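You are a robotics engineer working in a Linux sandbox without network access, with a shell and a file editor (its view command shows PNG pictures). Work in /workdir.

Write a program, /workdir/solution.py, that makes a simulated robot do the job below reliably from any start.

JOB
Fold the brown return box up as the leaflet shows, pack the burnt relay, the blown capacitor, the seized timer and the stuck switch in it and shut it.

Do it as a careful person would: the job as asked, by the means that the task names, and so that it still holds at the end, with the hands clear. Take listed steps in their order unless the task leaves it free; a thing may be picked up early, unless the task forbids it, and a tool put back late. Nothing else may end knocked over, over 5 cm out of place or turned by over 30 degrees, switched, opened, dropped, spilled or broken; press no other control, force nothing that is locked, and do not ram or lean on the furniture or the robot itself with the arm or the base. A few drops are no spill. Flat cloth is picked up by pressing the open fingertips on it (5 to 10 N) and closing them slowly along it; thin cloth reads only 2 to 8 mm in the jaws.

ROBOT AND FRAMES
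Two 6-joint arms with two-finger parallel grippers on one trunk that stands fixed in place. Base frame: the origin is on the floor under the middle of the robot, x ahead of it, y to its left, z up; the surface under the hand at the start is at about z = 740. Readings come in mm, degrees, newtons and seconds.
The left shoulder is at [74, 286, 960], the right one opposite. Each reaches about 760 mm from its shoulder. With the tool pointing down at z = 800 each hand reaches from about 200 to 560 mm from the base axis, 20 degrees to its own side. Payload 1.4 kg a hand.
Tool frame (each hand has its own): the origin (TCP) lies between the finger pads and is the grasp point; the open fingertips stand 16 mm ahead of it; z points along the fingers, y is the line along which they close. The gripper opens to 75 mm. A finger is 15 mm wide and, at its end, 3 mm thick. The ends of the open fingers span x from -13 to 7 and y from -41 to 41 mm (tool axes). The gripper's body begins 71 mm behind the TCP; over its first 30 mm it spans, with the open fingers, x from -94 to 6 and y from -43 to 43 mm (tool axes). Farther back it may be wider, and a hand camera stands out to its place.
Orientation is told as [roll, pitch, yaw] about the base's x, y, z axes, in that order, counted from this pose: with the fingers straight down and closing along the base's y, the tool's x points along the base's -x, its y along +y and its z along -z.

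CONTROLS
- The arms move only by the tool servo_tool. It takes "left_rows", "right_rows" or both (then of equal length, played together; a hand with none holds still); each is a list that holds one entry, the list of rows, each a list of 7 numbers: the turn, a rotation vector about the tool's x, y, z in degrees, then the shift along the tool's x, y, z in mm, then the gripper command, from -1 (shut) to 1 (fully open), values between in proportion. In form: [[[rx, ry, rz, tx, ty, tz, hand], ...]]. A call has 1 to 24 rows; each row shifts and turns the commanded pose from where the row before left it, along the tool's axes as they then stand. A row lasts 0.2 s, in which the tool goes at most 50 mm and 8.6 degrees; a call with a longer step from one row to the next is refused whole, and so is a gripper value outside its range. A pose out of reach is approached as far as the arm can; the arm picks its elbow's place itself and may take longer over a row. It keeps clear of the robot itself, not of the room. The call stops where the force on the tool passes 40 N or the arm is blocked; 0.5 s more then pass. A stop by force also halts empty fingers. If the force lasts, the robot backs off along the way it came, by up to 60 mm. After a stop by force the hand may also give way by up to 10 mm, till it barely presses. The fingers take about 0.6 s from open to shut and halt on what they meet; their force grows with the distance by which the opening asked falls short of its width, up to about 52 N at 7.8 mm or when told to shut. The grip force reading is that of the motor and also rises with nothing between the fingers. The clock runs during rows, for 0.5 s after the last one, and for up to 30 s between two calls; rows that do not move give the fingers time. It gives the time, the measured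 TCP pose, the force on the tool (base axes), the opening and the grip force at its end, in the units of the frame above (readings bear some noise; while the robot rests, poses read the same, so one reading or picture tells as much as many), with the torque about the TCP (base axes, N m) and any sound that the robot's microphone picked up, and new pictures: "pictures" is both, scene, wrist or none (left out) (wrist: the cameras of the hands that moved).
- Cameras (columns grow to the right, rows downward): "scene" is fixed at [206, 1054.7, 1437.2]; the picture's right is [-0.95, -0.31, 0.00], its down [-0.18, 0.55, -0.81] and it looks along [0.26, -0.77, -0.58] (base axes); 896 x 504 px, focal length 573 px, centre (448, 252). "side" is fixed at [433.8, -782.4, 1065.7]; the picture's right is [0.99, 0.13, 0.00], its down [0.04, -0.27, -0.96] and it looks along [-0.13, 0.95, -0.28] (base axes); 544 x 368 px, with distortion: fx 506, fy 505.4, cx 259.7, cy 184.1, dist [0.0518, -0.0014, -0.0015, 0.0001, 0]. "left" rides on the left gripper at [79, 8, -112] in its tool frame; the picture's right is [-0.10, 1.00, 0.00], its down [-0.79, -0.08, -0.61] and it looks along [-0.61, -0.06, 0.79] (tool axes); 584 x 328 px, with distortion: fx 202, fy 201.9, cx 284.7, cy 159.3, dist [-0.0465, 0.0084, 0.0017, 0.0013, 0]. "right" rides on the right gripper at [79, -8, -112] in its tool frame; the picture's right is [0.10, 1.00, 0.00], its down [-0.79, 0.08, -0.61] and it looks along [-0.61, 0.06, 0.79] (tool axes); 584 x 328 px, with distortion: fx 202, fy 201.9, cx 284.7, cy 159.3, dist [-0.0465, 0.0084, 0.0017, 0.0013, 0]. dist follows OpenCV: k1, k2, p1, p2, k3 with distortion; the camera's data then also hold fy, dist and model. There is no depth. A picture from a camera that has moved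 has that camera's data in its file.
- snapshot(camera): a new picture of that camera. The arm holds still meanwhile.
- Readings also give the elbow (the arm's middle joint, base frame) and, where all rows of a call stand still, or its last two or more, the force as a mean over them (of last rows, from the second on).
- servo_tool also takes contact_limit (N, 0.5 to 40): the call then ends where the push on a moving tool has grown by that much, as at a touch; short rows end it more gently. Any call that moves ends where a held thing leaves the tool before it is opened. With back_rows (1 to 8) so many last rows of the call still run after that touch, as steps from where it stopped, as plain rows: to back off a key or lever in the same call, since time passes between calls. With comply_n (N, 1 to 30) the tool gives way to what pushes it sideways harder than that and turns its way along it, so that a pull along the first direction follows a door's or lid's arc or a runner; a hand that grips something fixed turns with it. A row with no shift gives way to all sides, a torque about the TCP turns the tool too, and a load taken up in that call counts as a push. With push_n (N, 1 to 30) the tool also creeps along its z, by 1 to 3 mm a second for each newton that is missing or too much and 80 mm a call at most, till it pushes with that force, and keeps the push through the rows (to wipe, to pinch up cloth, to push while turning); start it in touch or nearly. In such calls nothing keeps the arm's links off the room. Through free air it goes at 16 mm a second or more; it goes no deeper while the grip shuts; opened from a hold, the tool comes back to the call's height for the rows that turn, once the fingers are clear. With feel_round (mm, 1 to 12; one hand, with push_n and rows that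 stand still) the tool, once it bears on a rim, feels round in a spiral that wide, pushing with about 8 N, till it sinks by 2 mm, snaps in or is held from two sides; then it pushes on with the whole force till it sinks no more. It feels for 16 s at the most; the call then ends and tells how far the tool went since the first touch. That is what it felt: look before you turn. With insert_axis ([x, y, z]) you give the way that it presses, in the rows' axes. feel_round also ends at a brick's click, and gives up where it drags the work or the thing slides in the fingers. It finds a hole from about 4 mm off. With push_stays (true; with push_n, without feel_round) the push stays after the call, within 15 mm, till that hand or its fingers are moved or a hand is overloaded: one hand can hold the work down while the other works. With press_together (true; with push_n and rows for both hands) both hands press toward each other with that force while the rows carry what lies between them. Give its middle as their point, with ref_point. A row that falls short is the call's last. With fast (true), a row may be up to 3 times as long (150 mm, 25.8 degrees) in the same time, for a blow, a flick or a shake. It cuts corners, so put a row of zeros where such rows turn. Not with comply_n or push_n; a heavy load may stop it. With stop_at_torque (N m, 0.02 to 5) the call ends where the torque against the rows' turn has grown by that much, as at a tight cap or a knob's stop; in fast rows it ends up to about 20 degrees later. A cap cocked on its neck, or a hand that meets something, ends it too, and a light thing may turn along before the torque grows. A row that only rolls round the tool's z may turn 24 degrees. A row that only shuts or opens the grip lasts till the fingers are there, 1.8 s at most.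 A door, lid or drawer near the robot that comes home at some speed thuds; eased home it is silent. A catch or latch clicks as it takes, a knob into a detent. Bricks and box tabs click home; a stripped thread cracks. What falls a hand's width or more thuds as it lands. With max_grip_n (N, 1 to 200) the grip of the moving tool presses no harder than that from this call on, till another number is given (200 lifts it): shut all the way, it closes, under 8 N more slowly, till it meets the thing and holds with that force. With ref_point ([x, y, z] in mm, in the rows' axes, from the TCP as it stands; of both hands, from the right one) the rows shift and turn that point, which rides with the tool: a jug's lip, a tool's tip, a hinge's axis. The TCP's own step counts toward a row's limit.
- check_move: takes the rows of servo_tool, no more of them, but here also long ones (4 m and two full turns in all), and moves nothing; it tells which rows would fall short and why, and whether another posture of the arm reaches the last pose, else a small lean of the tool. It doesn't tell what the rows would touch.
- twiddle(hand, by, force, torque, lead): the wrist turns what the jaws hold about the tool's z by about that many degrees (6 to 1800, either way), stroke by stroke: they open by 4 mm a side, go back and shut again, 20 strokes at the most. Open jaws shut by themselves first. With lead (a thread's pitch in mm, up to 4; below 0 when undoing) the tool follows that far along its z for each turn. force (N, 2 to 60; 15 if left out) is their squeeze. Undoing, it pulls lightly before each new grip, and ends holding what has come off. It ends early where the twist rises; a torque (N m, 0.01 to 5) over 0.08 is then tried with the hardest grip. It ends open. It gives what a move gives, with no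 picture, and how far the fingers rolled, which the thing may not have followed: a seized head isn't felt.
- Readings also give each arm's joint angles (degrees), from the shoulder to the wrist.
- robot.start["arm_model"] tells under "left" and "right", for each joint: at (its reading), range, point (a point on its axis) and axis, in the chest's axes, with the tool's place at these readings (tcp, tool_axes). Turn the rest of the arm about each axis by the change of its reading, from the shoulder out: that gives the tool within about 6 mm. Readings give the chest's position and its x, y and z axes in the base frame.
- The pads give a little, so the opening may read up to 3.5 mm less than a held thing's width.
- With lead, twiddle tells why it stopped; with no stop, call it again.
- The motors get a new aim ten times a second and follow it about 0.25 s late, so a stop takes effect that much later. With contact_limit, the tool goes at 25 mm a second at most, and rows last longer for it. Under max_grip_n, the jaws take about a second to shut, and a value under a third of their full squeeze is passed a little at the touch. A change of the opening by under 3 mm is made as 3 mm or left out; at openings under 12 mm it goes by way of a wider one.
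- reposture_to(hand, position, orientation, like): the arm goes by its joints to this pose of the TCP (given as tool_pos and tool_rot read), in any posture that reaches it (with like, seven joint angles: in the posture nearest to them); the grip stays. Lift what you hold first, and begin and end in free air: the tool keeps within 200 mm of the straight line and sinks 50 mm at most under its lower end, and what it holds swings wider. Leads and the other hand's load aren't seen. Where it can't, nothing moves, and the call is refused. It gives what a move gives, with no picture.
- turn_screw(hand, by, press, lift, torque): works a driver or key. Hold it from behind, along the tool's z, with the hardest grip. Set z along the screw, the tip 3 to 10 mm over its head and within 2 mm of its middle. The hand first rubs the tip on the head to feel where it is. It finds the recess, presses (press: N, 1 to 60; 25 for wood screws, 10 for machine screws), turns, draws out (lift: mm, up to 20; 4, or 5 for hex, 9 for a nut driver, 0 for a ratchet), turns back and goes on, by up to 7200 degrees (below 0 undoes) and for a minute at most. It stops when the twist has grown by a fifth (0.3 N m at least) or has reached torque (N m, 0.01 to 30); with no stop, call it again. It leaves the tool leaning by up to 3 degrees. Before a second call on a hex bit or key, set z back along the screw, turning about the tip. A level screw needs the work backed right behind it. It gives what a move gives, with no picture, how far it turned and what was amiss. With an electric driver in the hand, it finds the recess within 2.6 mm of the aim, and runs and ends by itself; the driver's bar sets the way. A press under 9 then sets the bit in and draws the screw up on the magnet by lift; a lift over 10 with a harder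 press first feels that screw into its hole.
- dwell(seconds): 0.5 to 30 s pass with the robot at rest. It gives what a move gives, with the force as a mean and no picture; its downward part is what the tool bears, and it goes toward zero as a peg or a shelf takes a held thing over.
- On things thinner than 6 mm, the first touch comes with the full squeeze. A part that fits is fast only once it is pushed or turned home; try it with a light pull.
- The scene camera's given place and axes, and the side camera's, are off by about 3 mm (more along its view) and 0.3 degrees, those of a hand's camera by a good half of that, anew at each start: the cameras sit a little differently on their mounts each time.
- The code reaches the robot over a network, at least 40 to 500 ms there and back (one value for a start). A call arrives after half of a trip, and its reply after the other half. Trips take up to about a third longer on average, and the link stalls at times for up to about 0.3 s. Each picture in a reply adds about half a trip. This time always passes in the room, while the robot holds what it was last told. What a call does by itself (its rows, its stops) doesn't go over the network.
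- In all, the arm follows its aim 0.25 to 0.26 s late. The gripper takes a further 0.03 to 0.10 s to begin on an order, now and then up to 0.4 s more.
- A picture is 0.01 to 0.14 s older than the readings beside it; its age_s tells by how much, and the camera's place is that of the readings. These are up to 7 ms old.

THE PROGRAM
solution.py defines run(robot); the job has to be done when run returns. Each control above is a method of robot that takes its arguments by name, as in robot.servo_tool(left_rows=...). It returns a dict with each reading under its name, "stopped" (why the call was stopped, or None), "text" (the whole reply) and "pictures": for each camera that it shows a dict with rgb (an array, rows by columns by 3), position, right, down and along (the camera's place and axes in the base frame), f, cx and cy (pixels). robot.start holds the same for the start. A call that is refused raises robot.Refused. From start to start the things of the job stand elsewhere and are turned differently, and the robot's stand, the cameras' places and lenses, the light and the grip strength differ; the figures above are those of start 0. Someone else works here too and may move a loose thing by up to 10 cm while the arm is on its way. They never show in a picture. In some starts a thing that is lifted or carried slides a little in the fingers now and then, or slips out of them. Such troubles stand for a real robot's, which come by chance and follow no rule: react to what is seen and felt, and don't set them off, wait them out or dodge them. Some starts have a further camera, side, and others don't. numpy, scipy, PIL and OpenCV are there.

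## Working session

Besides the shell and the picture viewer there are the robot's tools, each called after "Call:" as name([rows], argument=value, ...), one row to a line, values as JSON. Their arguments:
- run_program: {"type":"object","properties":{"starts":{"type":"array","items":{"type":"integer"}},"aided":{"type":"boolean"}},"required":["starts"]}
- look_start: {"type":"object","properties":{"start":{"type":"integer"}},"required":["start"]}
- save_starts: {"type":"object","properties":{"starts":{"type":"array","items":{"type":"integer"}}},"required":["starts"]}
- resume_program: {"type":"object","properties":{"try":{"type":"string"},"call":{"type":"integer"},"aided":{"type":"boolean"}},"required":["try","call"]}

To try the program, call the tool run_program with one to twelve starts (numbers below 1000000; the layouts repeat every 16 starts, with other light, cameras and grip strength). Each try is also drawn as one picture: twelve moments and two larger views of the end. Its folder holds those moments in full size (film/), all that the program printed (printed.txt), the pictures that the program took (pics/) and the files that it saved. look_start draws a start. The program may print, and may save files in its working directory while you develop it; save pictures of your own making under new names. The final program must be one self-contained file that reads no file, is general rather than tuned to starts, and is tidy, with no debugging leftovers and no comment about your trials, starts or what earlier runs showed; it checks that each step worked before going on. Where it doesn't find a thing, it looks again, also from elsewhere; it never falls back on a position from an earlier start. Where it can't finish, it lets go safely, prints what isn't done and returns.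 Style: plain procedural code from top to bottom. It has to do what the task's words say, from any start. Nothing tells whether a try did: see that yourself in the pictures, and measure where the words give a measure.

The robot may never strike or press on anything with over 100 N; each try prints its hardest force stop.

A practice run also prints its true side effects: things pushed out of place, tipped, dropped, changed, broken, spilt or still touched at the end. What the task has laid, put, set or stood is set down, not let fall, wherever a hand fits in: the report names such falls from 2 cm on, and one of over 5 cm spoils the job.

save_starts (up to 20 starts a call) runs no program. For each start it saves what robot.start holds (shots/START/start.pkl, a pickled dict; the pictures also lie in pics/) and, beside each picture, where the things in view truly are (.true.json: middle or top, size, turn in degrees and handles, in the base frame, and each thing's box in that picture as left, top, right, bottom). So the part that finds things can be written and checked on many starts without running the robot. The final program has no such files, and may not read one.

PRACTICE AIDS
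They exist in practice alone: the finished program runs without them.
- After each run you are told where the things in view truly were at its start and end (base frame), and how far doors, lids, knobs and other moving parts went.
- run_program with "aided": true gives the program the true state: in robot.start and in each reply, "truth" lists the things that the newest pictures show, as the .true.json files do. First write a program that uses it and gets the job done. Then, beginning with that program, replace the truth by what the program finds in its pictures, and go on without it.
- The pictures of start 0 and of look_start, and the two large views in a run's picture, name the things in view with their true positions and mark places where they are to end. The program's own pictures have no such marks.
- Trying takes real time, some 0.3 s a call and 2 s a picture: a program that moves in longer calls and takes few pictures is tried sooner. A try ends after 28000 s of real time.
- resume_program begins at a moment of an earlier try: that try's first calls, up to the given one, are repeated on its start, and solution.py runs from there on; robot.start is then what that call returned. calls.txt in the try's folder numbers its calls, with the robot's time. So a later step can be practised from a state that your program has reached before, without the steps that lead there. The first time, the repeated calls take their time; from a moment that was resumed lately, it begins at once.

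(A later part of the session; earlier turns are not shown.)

```bash
cd /workdir && wc -l p/*.py && cat p/a_arm.py
```

```text
  338 p/a_arm.py
  245 p/b_see.py
  294 p/c_look.py
  357 p/d_parts.py
  630 p/e_fold.py
  121 p/z_debug.py
 1985 total
"""Folds the return box as its leaflet shows, packs the four failed parts and shuts it.

Lengths are in mm, angles in degrees, forces in N. Points of the box are told as (u, v, z):
u across it to the right, v from the middle of its floor toward the lid, z up from the table.
"""
from itertools import product
from types import SimpleNamespace

import cv2
import numpy as np
from scipy.spatial.transform import Rotation

TABLE = 740.0
UP = np.array([0.0, 0.0, 1.0])
HANDS = ('left', 'right')
SIGN = {'left': -1, 'right': 1}
OTHER = {'left': 'right', 'right': 'left'}
DOWN = np.diag([-1.0, 1.0, -1.0])       # tool axes with the fingers straight down
TIP = np.array([0.0, 0.0, 16.0])        # the shut fingertips, in tool axes
STIFFNESS = np.array([80, 80, 80, 10, 10, 10.0])        # of the joints, N m per radian
LIMITS = np.array([[-148, 173], [-88, 118], [2, 175], [-88, 88], [2, 178], [-118, 118.0]])
EASY = LIMITS + np.array([[6, -6], [6, -6], [40, -8], [4, -4], [6, -6], [5, -5]])

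BULK = np.array([(x, y * side, z) for side in (-1, 1) for x, y, z in (      # corners of a hand and its camera
    (96, 29, -99), (110, 29, -117), (76, 29, -143), (-96, 45, -71), (6, 45, -71), (6, 45, -130), (-80, 45, -130))])
BALLS = np.array([(4, 50, -3, 43), (4, -50, -3, 43), (-40, 0, -78, 117), (105, 0, -126, 41)])    # its room at the trunk

S = SimpleNamespace()       # all that the program knows at the moment


class Trouble(Exception):
    """A step that could not be done."""


# ---------------------------------------------------------------- geometry

def unit(v):
    v = np.asarray(v, float)
    return v / np.linalg.norm(v, axis=-1, keepdims=True)


def cos(a):
    return np.cos(np.radians(a))


def sin(a):
    return np.sin(np.radians(a))


def heading(v):
    return np.degrees(np.arctan2(v[1], v[0]))


def way(a):
    return np.array([cos(a), sin(a), 0.0])


def wrap(a, period=360):
    return (a + period / 2) % period - period / 2


def apart(place, others):
    """How far a place is from the nearest of some others, as seen from above."""
    return min([np.linalg.norm((place - other)[:2]) for other in others] + [999])


def turn(axis, a):
    return Rotation.from_rotvec(unit(axis) * np.radians(a)).as_matrix()


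def upright(yaw=0, lean=0, toward=(1, 0, 0)):
    """Tool axes with the fingers down and turned by yaw, their tips then swung toward a side."""
    return turn(np.cross(toward, UP), lean) @ turn(UP, yaw) @ DOWN


def shoulder(hand):
    return np.array([60.0, -300.0 * SIGN[hand], TABLE])


def across(hand, place, line, lean=0, toward=None):
    """Tool axes with the jaws closing along a line, the tips swung against it by lean."""
    facing = heading(place - shoulder(hand))
    yaw = facing + wrap(heading(line) - 90 - facing, 180)
    return upright(yaw, lean, -line if toward is None else toward)


# ---------------------------------------------------------------- the arms

def arm_pose(hand, q):
    """TCP, tool axes, and a point and the axis of each joint, at the joint angles q."""
    s = SIGN[hand]
    points = np.array([[60, 0, 919], [80, 0, 960], [80, 0, 1224], [325, 0, 1284], [365, 0, 1210],
                       [325, 0, 1174.7], [280.8, 0, 1043.7]]) - [0, 300 * s, 0]
    axes = np.array([[0, 0, s], [0, 1, 0], [0, 1, 0], [0, 1, 0], [-s, 0, 0], [0, 0, -s]], float)
    turns = Rotation.from_rotvec(axes * np.radians(q - [0, 0, 90, 90, 90, 0])[:, None]).as_matrix()
    R, t, at, along = np.eye(3), np.zeros(3), [], []
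    for point, axis, T in zip(points, axes, turns):
        at.append(R @ point + t)
        along.append(R @ axis)
        R, t = R @ T, t + R @ (point - T @ point)
    return R @ points[6] + t, R @ DOWN, np.array(at), np.array(along)


def joints(hand):
    return np.array(S.reply[hand + '_joint angles'], float)[[0, 1, 3, 4, 5, 6]]


def converge(hand, tcp, R, q):
    """Joint angles near q for a pose, and by how much they miss it."""
    q = np.array(q, float)
    for _ in range(40):
        p, Q, at, along = arm_pose(hand, q)
        miss = np.r_[tcp - p, 200 * Rotation.from_matrix(R @ Q.T).as_rotvec()]
        if np.linalg.norm(miss) < 0.05:
            break
        J = np.vstack([np.cross(along, p - at).T, 200 * along.T])
        step = np.degrees(np.linalg.solve(J.T @ J + 50 * np.eye(6), J.T @ miss))
        q = np.clip(q + step * min(1, 20 / np.abs(step).max()), *LIMITS.T)
    return q, np.linalg.norm(miss)


def posture(hand, place, R, ref=TIP):
    """Joint angles that put the tool's point ref at a place, and by how much they miss it."""
    facing = heading(place - shoulder(hand))
    roll = np.clip(wrap(facing - heading(R[:, 1]) + 90) * SIGN[hand], -110, 110)
    return converge(hand, place - R @ ref, R, [facing * SIGN[hand], 20, 90, 70, 90, roll])


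def reaches(hand, place, R, ref=TIP):
    """Whether the arm takes a pose with ease, clear of the table, of the robot's trunk and of the leaflet's board."""
    x, y, z = (place + (BALLS[:, :3] - ref) @ R.T).T
    beam = np.hypot(np.maximum(x - 120, 0), np.maximum(z - 848, 0)) - BALLS[:, 3]
    column = np.hypot(x[3] - 85, y[3] - shoulder(hand)[1]) - 35
    if (place + (BULK - ref) @ R.T)[:, 2].min() < TABLE + 8 or min(*beam, column) < S.margin:
        return False
    q, miss = posture(hand, np.asarray(place, float), R, ref)
    x, y, z = arm_pose(hand, q)[2][3:].T
    board = np.hypot(np.maximum((475 - x) * cos(30) + (z - TABLE) * sin(30), 0), np.maximum(285 - y, 0))
    return miss < 0.5 and np.all(q > EASY[:, 0]) and np.all(q < EASY[:, 1]) and board.min() > 70


def swing_to_reach(hand, axis, poses, ref=TIP, most=40):
    """The least turn about an axis that lets the arm reach all the poses."""
    for a in sorted(range(-most, most + 1, 5), key=abs):
        T = turn(axis, a)
        if all(reaches(hand, place, T @ R, ref) for place, R in poses):
            return T
    raise Trouble('the %s hand cannot reach its work' % hand)


def read_pose(hand):
    R = Rotation.from_euler('xyz', S.reply[hand + '_tool_rot'], degrees=True).as_matrix() @ DOWN
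    return np.array(S.reply[hand + '_tool_pos'], float), R


def tip(hand, ref=TIP):
    p, R = read_pose(hand)
    return p + R @ ref


def aim(hand, ref=TIP):
    p, R = S.command[hand]
    return p + R @ ref


def force(hand):
    return np.array(S.reply[hand + '_force'], float)


def opening(hand):
    return S.reply[hand + '_opening']


def pad(R, side, gap):
    """The end of the finger that lies toward a side, in tool axes, with the jaws open by gap."""
    return TIP + [0, np.sign(R[:, 1] @ side) * gap / 2, 0]


def to(place, R=None, gap=None, rows=0):
    """A waypoint; what is None stays as it is."""
    return place, R, gap, rows


def pressing(hand, place, R, F, ref=TIP, gap=None, rows=0):
    """The waypoint that makes the soft arm press with the force F while it rests at a place."""
    q, _ = posture(hand, place, R, ref)
    p0, Q0, at, along = arm_pose(hand, q)
    p, Q, _, _ = arm_pose(hand, q + np.degrees(np.cross(along, place - at) @ F / 1000 / STIFFNESS))
    return to(place + p + Q @ ref - p0 - Q0 @ ref, Q @ Q0.T @ R, gap, rows)


def spread(hand, path, ref, step, swing):
    """Poses of the TCP and openings, one for each row, along the waypoints of the point ref."""
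    (p, R), gap = S.command[hand], S.gap[hand]
    poses = []
    for place, Q, new_gap, rows in path:
        start = p + R @ ref
        place = start if place is None else np.asarray(place, float)
        new_gap = gap if new_gap is None else new_gap
        twist = Rotation.from_matrix(R.T @ (R if Q is None else Q)).as_rotvec()
        far, angle = np.linalg.norm(place - start), np.degrees(np.linalg.norm(twist))
        n = int(max(rows - 1, far / step - 0.01, angle / swing, (far + angle) / 48, 0)) + 1
        for k in np.arange(1, n + 1) / n:
            Rk = R @ Rotation.from_rotvec(twist * k).as_matrix()
            poses.append((start + (place - start) * k - Rk @ ref, Rk, gap + (new_gap - gap) * k))
        p, R, gap = poses[-1]
    return poses


def at_trunk():
    return "robot's body" in S.reply['text']


def play(plans, **options):
    """Sends the poses of one hand or both as rows. Tells whether they all ran."""
    total = max(map(len, plans.values()))
    for first in range(0, total, 24):
        rows = {}
        for hand, poses in plans.items():
            rows[hand + '_rows'] = [[]]
            for k in range(first, min(first + 24, total)):
                (p, R), (q, Q, gap) = S.command[hand], poses[min(k, len(poses) - 1)]
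                twist = np.degrees(Rotation.from_matrix(R.T @ Q).as_rotvec())
                row = [*twist, *(R.T @ (q - p)), np.clip(gap / 37.5 - 1, -1, 1)]
                rows[hand + '_rows'][0].append([float(x) for x in row])
                S.command[hand], S.gap[hand] = (q, Q), gap
        S.reply = S.robot.servo_tool(**rows, **options)
        S.clicks += S.reply['text'].count('click')
        S.margin = min(S.margin + 4 * at_trunk(), 32)
        if S.reply['stopped'] or 'out of reach' in S.reply['text']:
            S.command.update({hand: read_pose(hand) for hand in (HANDS if S.reply['stopped'] else plans)})
            for hand in S.pinned.keys() - plans.keys() if S.reply['stopped'] else ():
                move(hand, [pressing(hand, tip(hand), *S.pinned[hand][1:])], step=12)
            return False
    return True


def move(hand, path, ref=TIP, step=25, swing=8, **options):
    return play({hand: spread(hand, path, ref, step, swing)}, **options)


def lifted(hand, place, R, ref, clear):
    """A place raised to a clear height, and drawn in as far as the arm needs there; and the joint angles."""
    place = place + UP * max(0, TABLE + clear - place[2])
    for _ in range(8):
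        q, miss = posture(hand, place, R, ref)
        if miss < 1 and q[2] > 30:
            break
        place = place + 15 * unit((shoulder(hand) - place) * [1, 1, 0])
    return place, q, miss


def route(hand, place, R, gap=None, ref=TIP, clear=100):
    """Waypoints up to a clear height, over by the joints, and down to a place."""
    start, Q = aim(hand, ref), S.command[hand][1]
    if np.linalg.norm((start - place)[:2]) < 30 and np.trace(Q.T @ R) > 2.8:
        return [to(place, R, gap)]
    a, qa, miss = lifted(hand, start, Q, ref, clear)
    if miss > 2:
        a, qa = start, joints(hand)
    b, qb, miss = lifted(hand, place, R, ref, clear)
    if miss > 2:
        raise Trouble('the %s hand cannot reach its work' % hand)
    path = [to(a)] if a[2] > start[2] + 1 else []
    n = int(np.abs(qb - qa).max() / 7) + 1
    for k in range(1, n):
        p, Q, _, _ = arm_pose(hand, qa + (qb - qa) * k / n)
        p = p + Q @ ref
        path.append(to([p[0], p[1], np.clip(p[2], min(a[2], b[2]), max(a[2], b[2]) + 30)], Q))
    return path + [to(b, R, gap)] + ([to(place)] if np.linalg.norm(b - place) > 1 else [])


def go(hand, place, R, gap=None, ref=TIP, clear=100):
    """Takes a hand through free air to a place."""
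    for _ in range(2):
        move(hand, route(hand, place, R, gap, ref, clear), ref, step=40, swing=8.4)
        if np.linalg.norm(tip(hand, ref) - place) < 25:
            return
        S.command[hand] = read_pose(hand)
        if at_trunk():
            move(hand, [to(tip(hand) + [60, 0, 10])])
    raise Trouble('the %s hand was stopped on its way' % hand)


def go_both(left, right, clear=100):
    """Takes both hands through free air, each to its (place, axes, opening)."""
    goals = dict(zip(HANDS, (left, right)))
    play({hand: spread(hand, route(hand, *goal, clear=clear), TIP, 40, 8.4) for hand, goal in goals.items()})
    for hand, goal in goals.items():
        if np.linalg.norm(tip(hand) - goal[0]) > 25:
            go(hand, *goal, clear=clear)


def lag(hand, ref=TIP):
    """How far the command is ahead of where the hand has got to."""
    return aim(hand, ref) - tip(hand, ref)


def settle(hand, place, ref=TIP):
    """Makes up for what a hand in free air falls short of a place."""
    if np.linalg.norm(place - tip(hand, ref)) > 2.5:
        move(hand, [to(place + lag(hand, ref))], ref, step=15)


def grip(hand, newtons):
    move(hand, [to(None, gap=0)], max_grip_n=newtons)
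    return opening(hand)


def release(hand, gap, away):
    """Opens the jaws where the hand is and draws it away."""
    move(hand, [to(None, gap=gap), to(tip(hand) + away)], step=20)


def resting(hand):
    """A place, axes and opening that keep a hand out of the way and out of the pictures."""
    return np.array([215.0, -420.0 * SIGN[hand], TABLE + 190]), upright(-35 * SIGN[hand]), 0


def rest(hand):
    if np.linalg.norm(tip(hand) - resting(hand)[0]) > 40:
        go(hand, *resting(hand), clear=150)


def pin(hand, place, R, push=14, shove=0):
    """Holds the card down with the shut fingers, which stand over the place. That also tells the table's height."""
    ahead, F = lag(hand) * [1, 1, 0], shove - push * UP
    S.pinned[hand] = place, R, F
    if not move(hand, [to(place + ahead + 15 * UP), to(place + ahead - 3 * UP), pressing(hand, place + ahead, R, F)], step=12):
        raise Trouble('the %s hand could not hold the card down' % hand)
    if tip(hand)[2] < TABLE + 16:
        S.offset[hand][2] = tip(hand)[2] - TABLE - 2.5


def unpin(hand):
    if hand in S.pinned:
        place, R, _ = S.pinned.pop(hand)
        move(hand, [to(tip(hand) - 5 * UP, R), to(place + 100 * UP)])
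```

```bash
cd /workdir && cat p/d_parts.py
```

```text
# ---------------------------------------------------------------- moving the parts

GRASP = np.array([0.0, 0.0, 6.0])       # the point of the tool that goes to a part's middle
THINNEST = 12       # the least that the jaws read with a part in them
PARKING = [np.array([x, y, TABLE]) for x in (618, 548) for y in (-335, -262)]
HANDOVER = [np.array([x, y, TABLE]) for x in (450, 380, 310, 510) for y in (-100, -170, -30)]
FLAT_STATION = (400, -10, 0)        # x, y and heading for the sides and ears
MAIN_STATION = (388, -170, 90)      # for the front wall, the flap, packing and shutting
WING_STATIONS = {'right': (310, -30, 0), 'left': (318, -66, 18)}


def off_blank(place, pose):
    """How far a place is from the flat blank when that lies at x, y and heading."""
    x, y, a = np.moveaxis(np.asarray(pose, float), -1, 0)
    u = np.abs((place[0] - x) * sin(a) - (place[1] - y) * cos(a))
    v = (place[0] - x) * cos(a) + (place[1] - y) * sin(a)
    return np.min([np.hypot(np.maximum(u - half, 0), np.maximum(np.maximum(low - v, v - high), 0))
                   for half, low, high in ((141, -137, 134), (129, 134, 268), (88, -186, 324))], 0)


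def box_pose():
    return np.array([*S.origin[:2], S.heading])


def survey():
    """Rough places of the parts, seen from the next pair of lookouts."""
    S.surveys += 1
    go_both(*(lookout(hand, (S.surveys - 1) % 3) for hand in HANDS), clear=200)
    views = [upright_view(take_view(hand)) for hand in HANDS] + [take_view('scene')]
    rest('left')
    return spot_parts(views, -365 if S.surveys < 3 else -480)


def inspect(place):
    """The parts round a place as a hand's camera shows them from close by, the nearest first."""
    hand = 'right' if np.linalg.norm(place - shoulder('right')) < 665 else 'left'
    out = (place - shoulder(hand)) * [1, 1, 0]
    spot = shoulder(hand) + unit(out) * np.clip(np.linalg.norm(out), 190, 560) + 95 * UP
    for shift, lean in product((0, 30, 60), (5, -10, 20, -25, 35)):
        R = upright(heading(out), lean, out)
        if reaches(hand, spot + [shift, 0, 0], R):
            break
    if hand == 'left' or tip('left')[1] < 300:
        rest(OTHER[hand])
    go(hand, spot + [shift, 0, 0], R, 75)
    return parts_near(take_view(hand), place)


def choose_grip(part, goals, others):
    """A hand, tool axes and opening to take a part with, and the first goal that it can be set down at."""
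    picks = []
    for hand, quarter, pitch in product(HANDS, (0, 180, 90, 270), range(-25, 46, 5)):
        yaw, gap = part.yaw + quarter, min(part.size[quarter % 180 == 0] + 28, 75)
        R = upright(yaw, pitch, way(yaw))
        corners = np.vstack([BULK - GRASP, [(0, side * (gap / 2 + 6), 10) for side in (-1, 1)]]) @ R.T
        room = min(apart(part.place + corner, others) for corner in corners if corner[2] < 22)
        if all(reaches(hand, part.place + z * UP, R, GRASP) for z in (12, 62)):
            misses = sum(np.trace(Q.T @ R) > 2.6 for Q in S.missed)
            cost = abs(pitch - 15) + 25 * (quarter % 180 > 0) + 6 * max(38 - room, 0) + 15 * misses
            picks.append((cost, hand, R, gap, pitch))
    for place, yaw, steepest in goals:
        for _, hand, R, gap, pitch in sorted(picks, key=lambda pick: pick[0]):
            Q = upright(yaw, pitch, way(yaw))
            if pitch <= steepest and all(reaches(hand, place + z * UP, Q, GRASP) for z in (12, 62)):
                return hand, R, gap, place, Q
    return None


def draw_into_reach(part, others):
    """Presses the fingertips on a part that lies where it cannot be gripped, and draws it over the table."""
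    hand = min(HANDS, key=lambda hand: apart(part.place, [shoulder(hand)]))
    out, top = part.place - shoulder(hand), PART_TOP * UP
    axes = [upright(heading(out) + roll * SIGN[hand], lean, out)
            for lean in (0, -15, 15, -30, 30, -40, 40, 45, 50, 55, 60) for roll in (0, 90)]
    axes += [upright(0, lean, (-1, 0, 0)) for lean in (20, 30, 40)]
    axes = [R for R in axes if all(reaches(hand, part.place + z * UP, R) for z in (15, 55))]
    pulls = [r * way(a) for r in (50, 80, 110) for a in range(0, 360, 15)]
    pulls = [pull for pull in pulls if axes and reaches(hand, part.place + pull + top, axes[0]) and all(
        S.room_at(part.place + k * pull) and apart(part.place + k * pull, others) > 55 for k in (0.5, 1))]
    if not pulls:
        raise Trouble('the %s is out of reach' % part.name)
    R, pull = axes[0], min(pulls, key=lambda pull: apart(part.place + pull, HANDOVER))
    rest(OTHER[hand])
    go(hand, part.place + top + 35 * UP, R, 75, clear=70)
    seen = parts_near(take_view(hand), part.place, 70)
    if seen and apart(part.place, [seen[0].place]) < 28:
        start = seen[0].place + top + lag(hand) * [1, 1, 0]
        move(hand, [to(None, gap=0), to(start + 12 * UP, rows=4), pressing(hand, start, R, -4 * UP)], step=10)
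        move(hand, [pressing(hand, start + k * pull, R, 2 * unit(pull) - 4 * UP) for k in (0, 0.5, 1)], step=12)
        part.place = tip(hand) * [1, 1, 0] + TABLE * UP
        move(hand, [to(tip(hand), R), to(tip(hand) + 60 * UP)])


def take_part(part, goals, others):
    """Picks a part up. Gives the hand and where to put it, or None if it is no longer or not yet held."""
    relays = [(place, heading(place - shoulder(hand)), 45) for hand in HANDS[::-1] for place in HANDOVER
              if apart(place, others + [part.place]) > 75 and S.room_at(place)]
    choice = choose_grip(part, goals + relays, others)
    if not choice:
        return draw_into_reach(part, others)
    hand, R, gap, goal, Q = choice
    if hand == 'left':
        rest('right')
    go(hand, part.place + 55 * UP, R, 75, GRASP, 70)
    seen = parts_near(take_view(hand), part.place, 70)
    twist = wrap(seen[0].yaw - part.yaw, 180 if part.name in PARTS else 90) if seen else 90
    if abs(twist) > 20 or apart(part.place, [seen[0].place]) > 28:
        return None
    R = turn(UP, twist) @ R
    part.place = seen[0].place
    ahead = lag(hand, GRASP) * [1, 1, 0]
    move(hand, [to(part.place + ahead + 50 * UP, R, gap), to(part.place + ahead + 26 * UP),
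                to(part.place + ahead + 6 * UP, rows=4)], GRASP, step=15)
    S.level = tip(hand, GRASP)[2] - TABLE
    settle(hand, part.place + S.level * UP, GRASP)
    if grip(hand, 20) > THINNEST and S.level < 27:
        S.carrying, S.missed = (hand, part.place, R), []
        if carry(hand, part.place + (S.level + 40) * UP, R, 0):
            return hand, goal, Q
    S.missed.append(R)
    release(hand, 75, 45 * UP)
    return None


def carry(hand, place, R, clear):
    """Takes the held part to a place. If it slips out, notes where it is to be looked for and tells so."""
    for _ in range(3):
        arrived = move(hand, route(hand, place, R, None, GRASP, clear), GRASP, step=25)
        if (opening(hand) if arrived else grip(hand, 20)) < THINNEST:
            S.carrying = None
            S.spots.append(tip(hand, GRASP) * [1, 1, 0] + TABLE * UP)
            return False
        if np.linalg.norm(tip(hand, GRASP) - place) < 25:
            return True
    raise Trouble('the %s hand was stopped on its way' % hand)


def put_down(hand, place, R, clear):
    """Sets the held part down and lets it go. Tells whether it was held till then."""
    if not carry(hand, place + (S.level + 25) * UP, R, S.level + clear):
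        return False
    move(hand, [to(place + lag(hand, GRASP) * [1, 1, 0] + (S.level - 12) * UP)], GRASP, step=7)
    S.carrying = None
    release(hand, np.clip(opening(hand) + 16, 35, 75), 60 * UP)
    return True


def park_parts():
    """Moves the parts out of the way, as far as there is room for them."""
    S.room_at = lambda place: off_blank(place, box_pose()) > 40
    for _ in range(30):
        if len(S.parked) == len(PARTS):
            return
        S.spots = [spot for spot in S.spots if apart(spot, S.parked) > 45]
        if not S.spots:
            S.spots = survey()
            continue
        S.spots.sort(key=lambda spot: (apart(spot, PARKING) > 70, off_blank(spot, FLAT_STATION), spot[0]))
        seen = [part for part in inspect(S.spots.pop(0)) if apart(part.place, S.parked) > 45]
        if not seen:
            continue
        part = seen[0]
        S.spots = [other.place for other in seen[1:]] + [
            spot for spot in S.spots if apart(spot, [other.place for other in seen]) > 45]
        others = S.spots + S.parked
        free = [place for place in PARKING if apart(place, others) > 58 and S.room_at(place)]
        if not free:
            S.spots.append(part.place)
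            return
        taken = take_part(part, [(free[0], 0, 45)], others)
        if not taken:
            S.spots.append(part.place)
        elif put_down(*taken, 44):
            (S.parked if taken[1] is free[0] else S.spots).append(taken[1])
    raise Trouble('only %d of the parts were found' % len(S.parked))


# ---------------------------------------------------------------- pushing the flat blank into place

MIDDLE, SPREAD = 65, 185        # v of the blank's centre of friction, and the radius at which that friction acts
OUTLINE = np.array([(side * u, v) for side in (-1, 1) for u, v in (
    (88, -186), (135, -132), (141, 0), (137, 128), (129, 190), (129, 260), (70, 324))], float)


def list_pushes():
    """Pushes on the blank's edge, which turn it, and drags on its face, which don't.

    For each: the point that it acts on, the way in from the edge, the motion (u, v, turn) and its length."""
    edges = [((side * u, v), (-side * du, dv)) for side in (-1, 1) for u, vs, du, dv in (
        (140, (-105, -55, 0, 40, 65, 100), 1, 0), (128, (200, 240), 1, 0), (112, [-137], 0, 1),
        (65, [-184], 0, 1), (0, [-184], 0, 1), (108, [268], 0.35, -0.94), (45, [324], 0, -1)) for v in vs]
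    pushes = []
    for (point, inward), slant, length in product(edges, (-22, 0, 22), (20, 45, 80, 130)):
        lever, (du, dv, _) = np.subtract(point, (0, MIDDLE)), way(heading(inward) + slant)
        spin = (lever[0] * dv - lever[1] * du) / SPREAD ** 2
        scale = length / np.hypot(du - spin * lever[1], dv + spin * lever[0])
        pushes.append((*point, *inward, du * scale, dv * scale, np.degrees(spin * scale), length))
    home = np.array([S.U, S.V])[:, :2] @ (FLAT_STATION - box_pose())[:2]
    shifts = [home] + [length * way(a)[:2] for length in (40, 85, 140) for a in range(0, 360, 24)]
    for point, shift in product(((0, 0), (0, 205), (-50, 0), (50, 0), (0, -55)), shifts):
        pushes.append((*point, 0, 0, *shift, 0, np.linalg.norm(shift)))
    return np.array(pushes)


def placed(poses, points):
    """x and y of points (u, v) of the box when it lies at poses (x, y, heading)."""
    a, u, v = poses[..., 2], points[..., 0], points[..., 1]
    return poses[..., :2] + np.stack([u * sin(a) + v * cos(a), v * sin(a) - u * cos(a)], -1)


def pushed(poses, pushes, share=1.0):
    """The poses of the blank after a share of each push."""
    du, dv, spin = np.moveaxis(share * pushes[..., 4:7], -1, 0)
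    middle = placed(poses, np.array([0, MIDDLE]))
    a = poses[..., 2] + spin / 2
    middle = middle + np.sinc(spin / 360)[..., None] * np.stack([du * sin(a) + dv * cos(a),
                                                                  dv * sin(a) - du * cos(a)], -1)
    turned = np.concatenate([middle, (a + spin / 2)[..., None]], -1)
    return np.concatenate([placed(turned, np.array([0, -MIDDLE])), turned[..., 2:]], -1)


def stroke(pushes):
    """How much farther than the blank the fingertip goes: in a drag it slips."""
    return np.where(pushes[..., 2:4].any(-1, keepdims=True), 1, 1.35)


def misplaced(poses, station):
    """How far poses are from a station; up to 1 will do."""
    off = poses - np.array(station)
    return np.sqrt((off[..., 0] / 20) ** 2 + (off[..., 1] / 25) ** 2 + (wrap(off[..., 2]) / 8) ** 2)


def pushing_hand(start, end):
    """For the ways of a fingertip: whether the left hand is the one to go them, and whether it can."""
    far = [np.maximum(*(np.linalg.norm(p - shoulder(hand)[:2], axis=-1) for p in (start, end))) for hand in HANDS]
    near = [np.minimum(*(np.linalg.norm(p - shoulder(hand)[:2], axis=-1) for p in (start, end))) for hand in HANDS]
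    away = [np.maximum((unit(end - start) * unit(end - shoulder(hand)[:2])).sum(-1), 0) for hand in HANDS]
    cost = [np.where((n > 190) & (f < 570 - 110 * a ** 2), np.abs(f - 350), 999) for n, f, a in zip(near, far, away)]
    return cost[0] < cost[1], np.minimum(*cost) < 999


def plan_push(futile):
    """The first of a few pushes that take the blank to its station, clear of the leaflet, the parts and the edge."""
    pushes, poses, firsts, costs = list_pushes(), box_pose()[None], np.array([-1]), np.zeros(1)
    corners = placed(poses[0], OUTLINE)
    best = (np.inf, None)
    for _ in range(6):
        i, k = np.indices((len(poses), len(pushes))).reshape(2, -1)
        ends = pushed(poses[i], pushes[k])
        start = placed(poses[i], pushes[k, :2] - 30 * pushes[k, 2:4])
        end = placed(pushed(poses[i], pushes[k], stroke(pushes[k])), pushes[k, :2])
        good = pushing_hand(start, end)[1] & on_free_ground(start + 35) & on_free_ground(end + 35)
        good &= np.minimum(start[:, 0], end[:, 0]) > max(S.near_edge, 255)
        for point in futile:
            good &= (firsts[i] >= 0) | (pushes[k, :2] != point).any(1)
        for place in S.parked + S.spots:
            good &= np.minimum(*(np.linalg.norm(p - place[:2], axis=1) for p in (start, end))) > 55
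        i, k, ends = i[good], k[good], ends[good]
        cost = costs[i] + 1 + pushes[k, 7] / 250
        order = np.argsort(cost + 0.4 * misplaced(ends, FLAT_STATION))[:6000]
        i, k, ends, cost = i[order], k[order], ends[order], cost[order]
        good = np.ones(len(i), bool)
        for between in (pushed(poses[i], pushes[k], 0.5), ends):
            points = placed(between[:, None], OUTLINE)
            good &= on_free_ground(points).all(1) & (points[..., 0].max(1) < max(790, corners[:, 0].max()))
            good &= points[..., 0].min(1) > min(150, corners[:, 0].min() - 10)
            for place in S.parked + S.spots:
                good &= off_blank(place, between) > min(42, off_blank(place, box_pose()) - 3)
        _, kept = np.unique(np.round(ends[good] / [20, 20, 8]), axis=0, return_index=True)
        kept = np.flatnonzero(good)[np.sort(kept)[:120]]
        if not len(kept):
            break
        poses, firsts, costs = ends[kept], np.where(firsts[i[kept]] < 0, k[kept], firsts[i[kept]]), cost[kept]
        totals = costs + 2 * np.maximum(misplaced(poses, FLAT_STATION) - 0.5, 0)
        best = min(best, (totals.min(), firsts[totals.argmin()]))
        if best[0] < costs.min() + 1:
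            break
    if best[1] is None:
        raise Trouble('the blank cannot be pushed into place')
    return pushes[best[1]]


def push_points(push):
    """The way of the fingertip through a push or a drag."""
    points = [placed(box_pose(), push[:2] - 30 * push[2:4])]
    points += [placed(pushed(box_pose(), push, share * stroke(push)), push[:2] + 4 * push[2:4])
               for share in (0.05, 0.25, 0.5, 0.75, 1)]
    return [np.array([*point, TABLE]) for point in points]


def sliding_axes(hand, point, onward):
    """Tool axes for a fingertip that slides over the table. It must not lean into its way, or it would jam."""
    out = unit(point - shoulder(hand))
    side = np.cross(UP, out)
    lean = np.interp(np.linalg.norm(point - shoulder(hand)), [400, 570], [0, 30]) * out
    for most in (18, 9, 0):
        tilt = lean - np.clip((lean @ onward + 4) * (side @ onward) / ((side @ onward) ** 2 + 0.05), -most, most) * side + 0.01 * out
        R = upright(heading(out), np.linalg.norm(tilt), tilt)
        if reaches(hand, point, R):
            break
    return swing_to_reach(hand, R[:, 1], [(point, R), (point + 60 * UP, R)]) @ R


def push_blank():
    """Takes the flat blank to its station, with a fingertip that slides on the table or presses on the card."""
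    futile = []
    for _ in range(24):
        if misplaced(box_pose(), FLAT_STATION) < 1.15:
            return
        push = plan_push(futile)
        points = push_points(push)
        onward = unit(points[-1] - points[0])
        hand = 'left' if pushing_hand(points[0][:2], points[-1][:2])[0] else 'right'
        axes = [sliding_axes(hand, point, onward) for point in points]
        rest(OTHER[hand])
        go(hand, points[0] + 70 * UP, axes[0], 0, clear=70)
        look(hand)
        before, points, ahead = box_pose(), push_points(push), lag(hand) * [1, 1, 0]
        move(hand, [to(points[0] + ahead + 18 * UP), to(points[0] + ahead - 9 * UP, rows=4)])
        depth = (tip(hand)[2] - TABLE) * UP
        path = [pressing(hand, point + depth, R, 2.5 * onward - 3 * UP) for point, R in zip(points, axes)]
        move(hand, path, step=14)
        short = np.clip((points[-1] - tip(hand)) @ onward, 0, 35)
        if short > 10:
            move(hand, [to(path[-1][0] + short * onward + 2 * UP)], step=14)
        move(hand, [to(tip(hand) - 4 * onward + 15 * UP, axes[-1]), to(tip(hand) - 10 * onward + 90 * UP)])
        S.fit[[0, 1, FOLDS]] = pushed(before, push)
        if not locate(take_view('scene'), 25, 130):
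            find_again()
        go_by(hand)
        moved = np.linalg.norm(placed(box_pose(), push[:2]) - placed(before, push[:2]))
        futile = futile + [push[:2]] if moved < 0.3 * push[7] else []
    raise Trouble('the blank would not go into place')


def first_look():
    """Finds the blank, and roughly the parts, in the first pictures."""
    if not locate(S.first_views[0], 180, 230):
        find_again()
    corners = placed(box_pose(), OUTLINE)
    S.bounds = np.vstack([corners + 12, (480, 9999), (9999, 215)])
    S.near_edge = corners[:, 0].min() + 15
    S.spots = spot_parts(S.first_views[:1] + [upright_view(view) for view in S.first_views[1:]], -365)


def clear_table():
    """Parks the parts and pushes the blank to where both hands reach it."""
    rest('left')
    park_parts()
    if not locate(take_view('scene')):
        find_again()
    push_blank()
    park_parts()
    if len(S.parked) < len(PARTS):
        raise Trouble('there is no room to put the parts aside')
```

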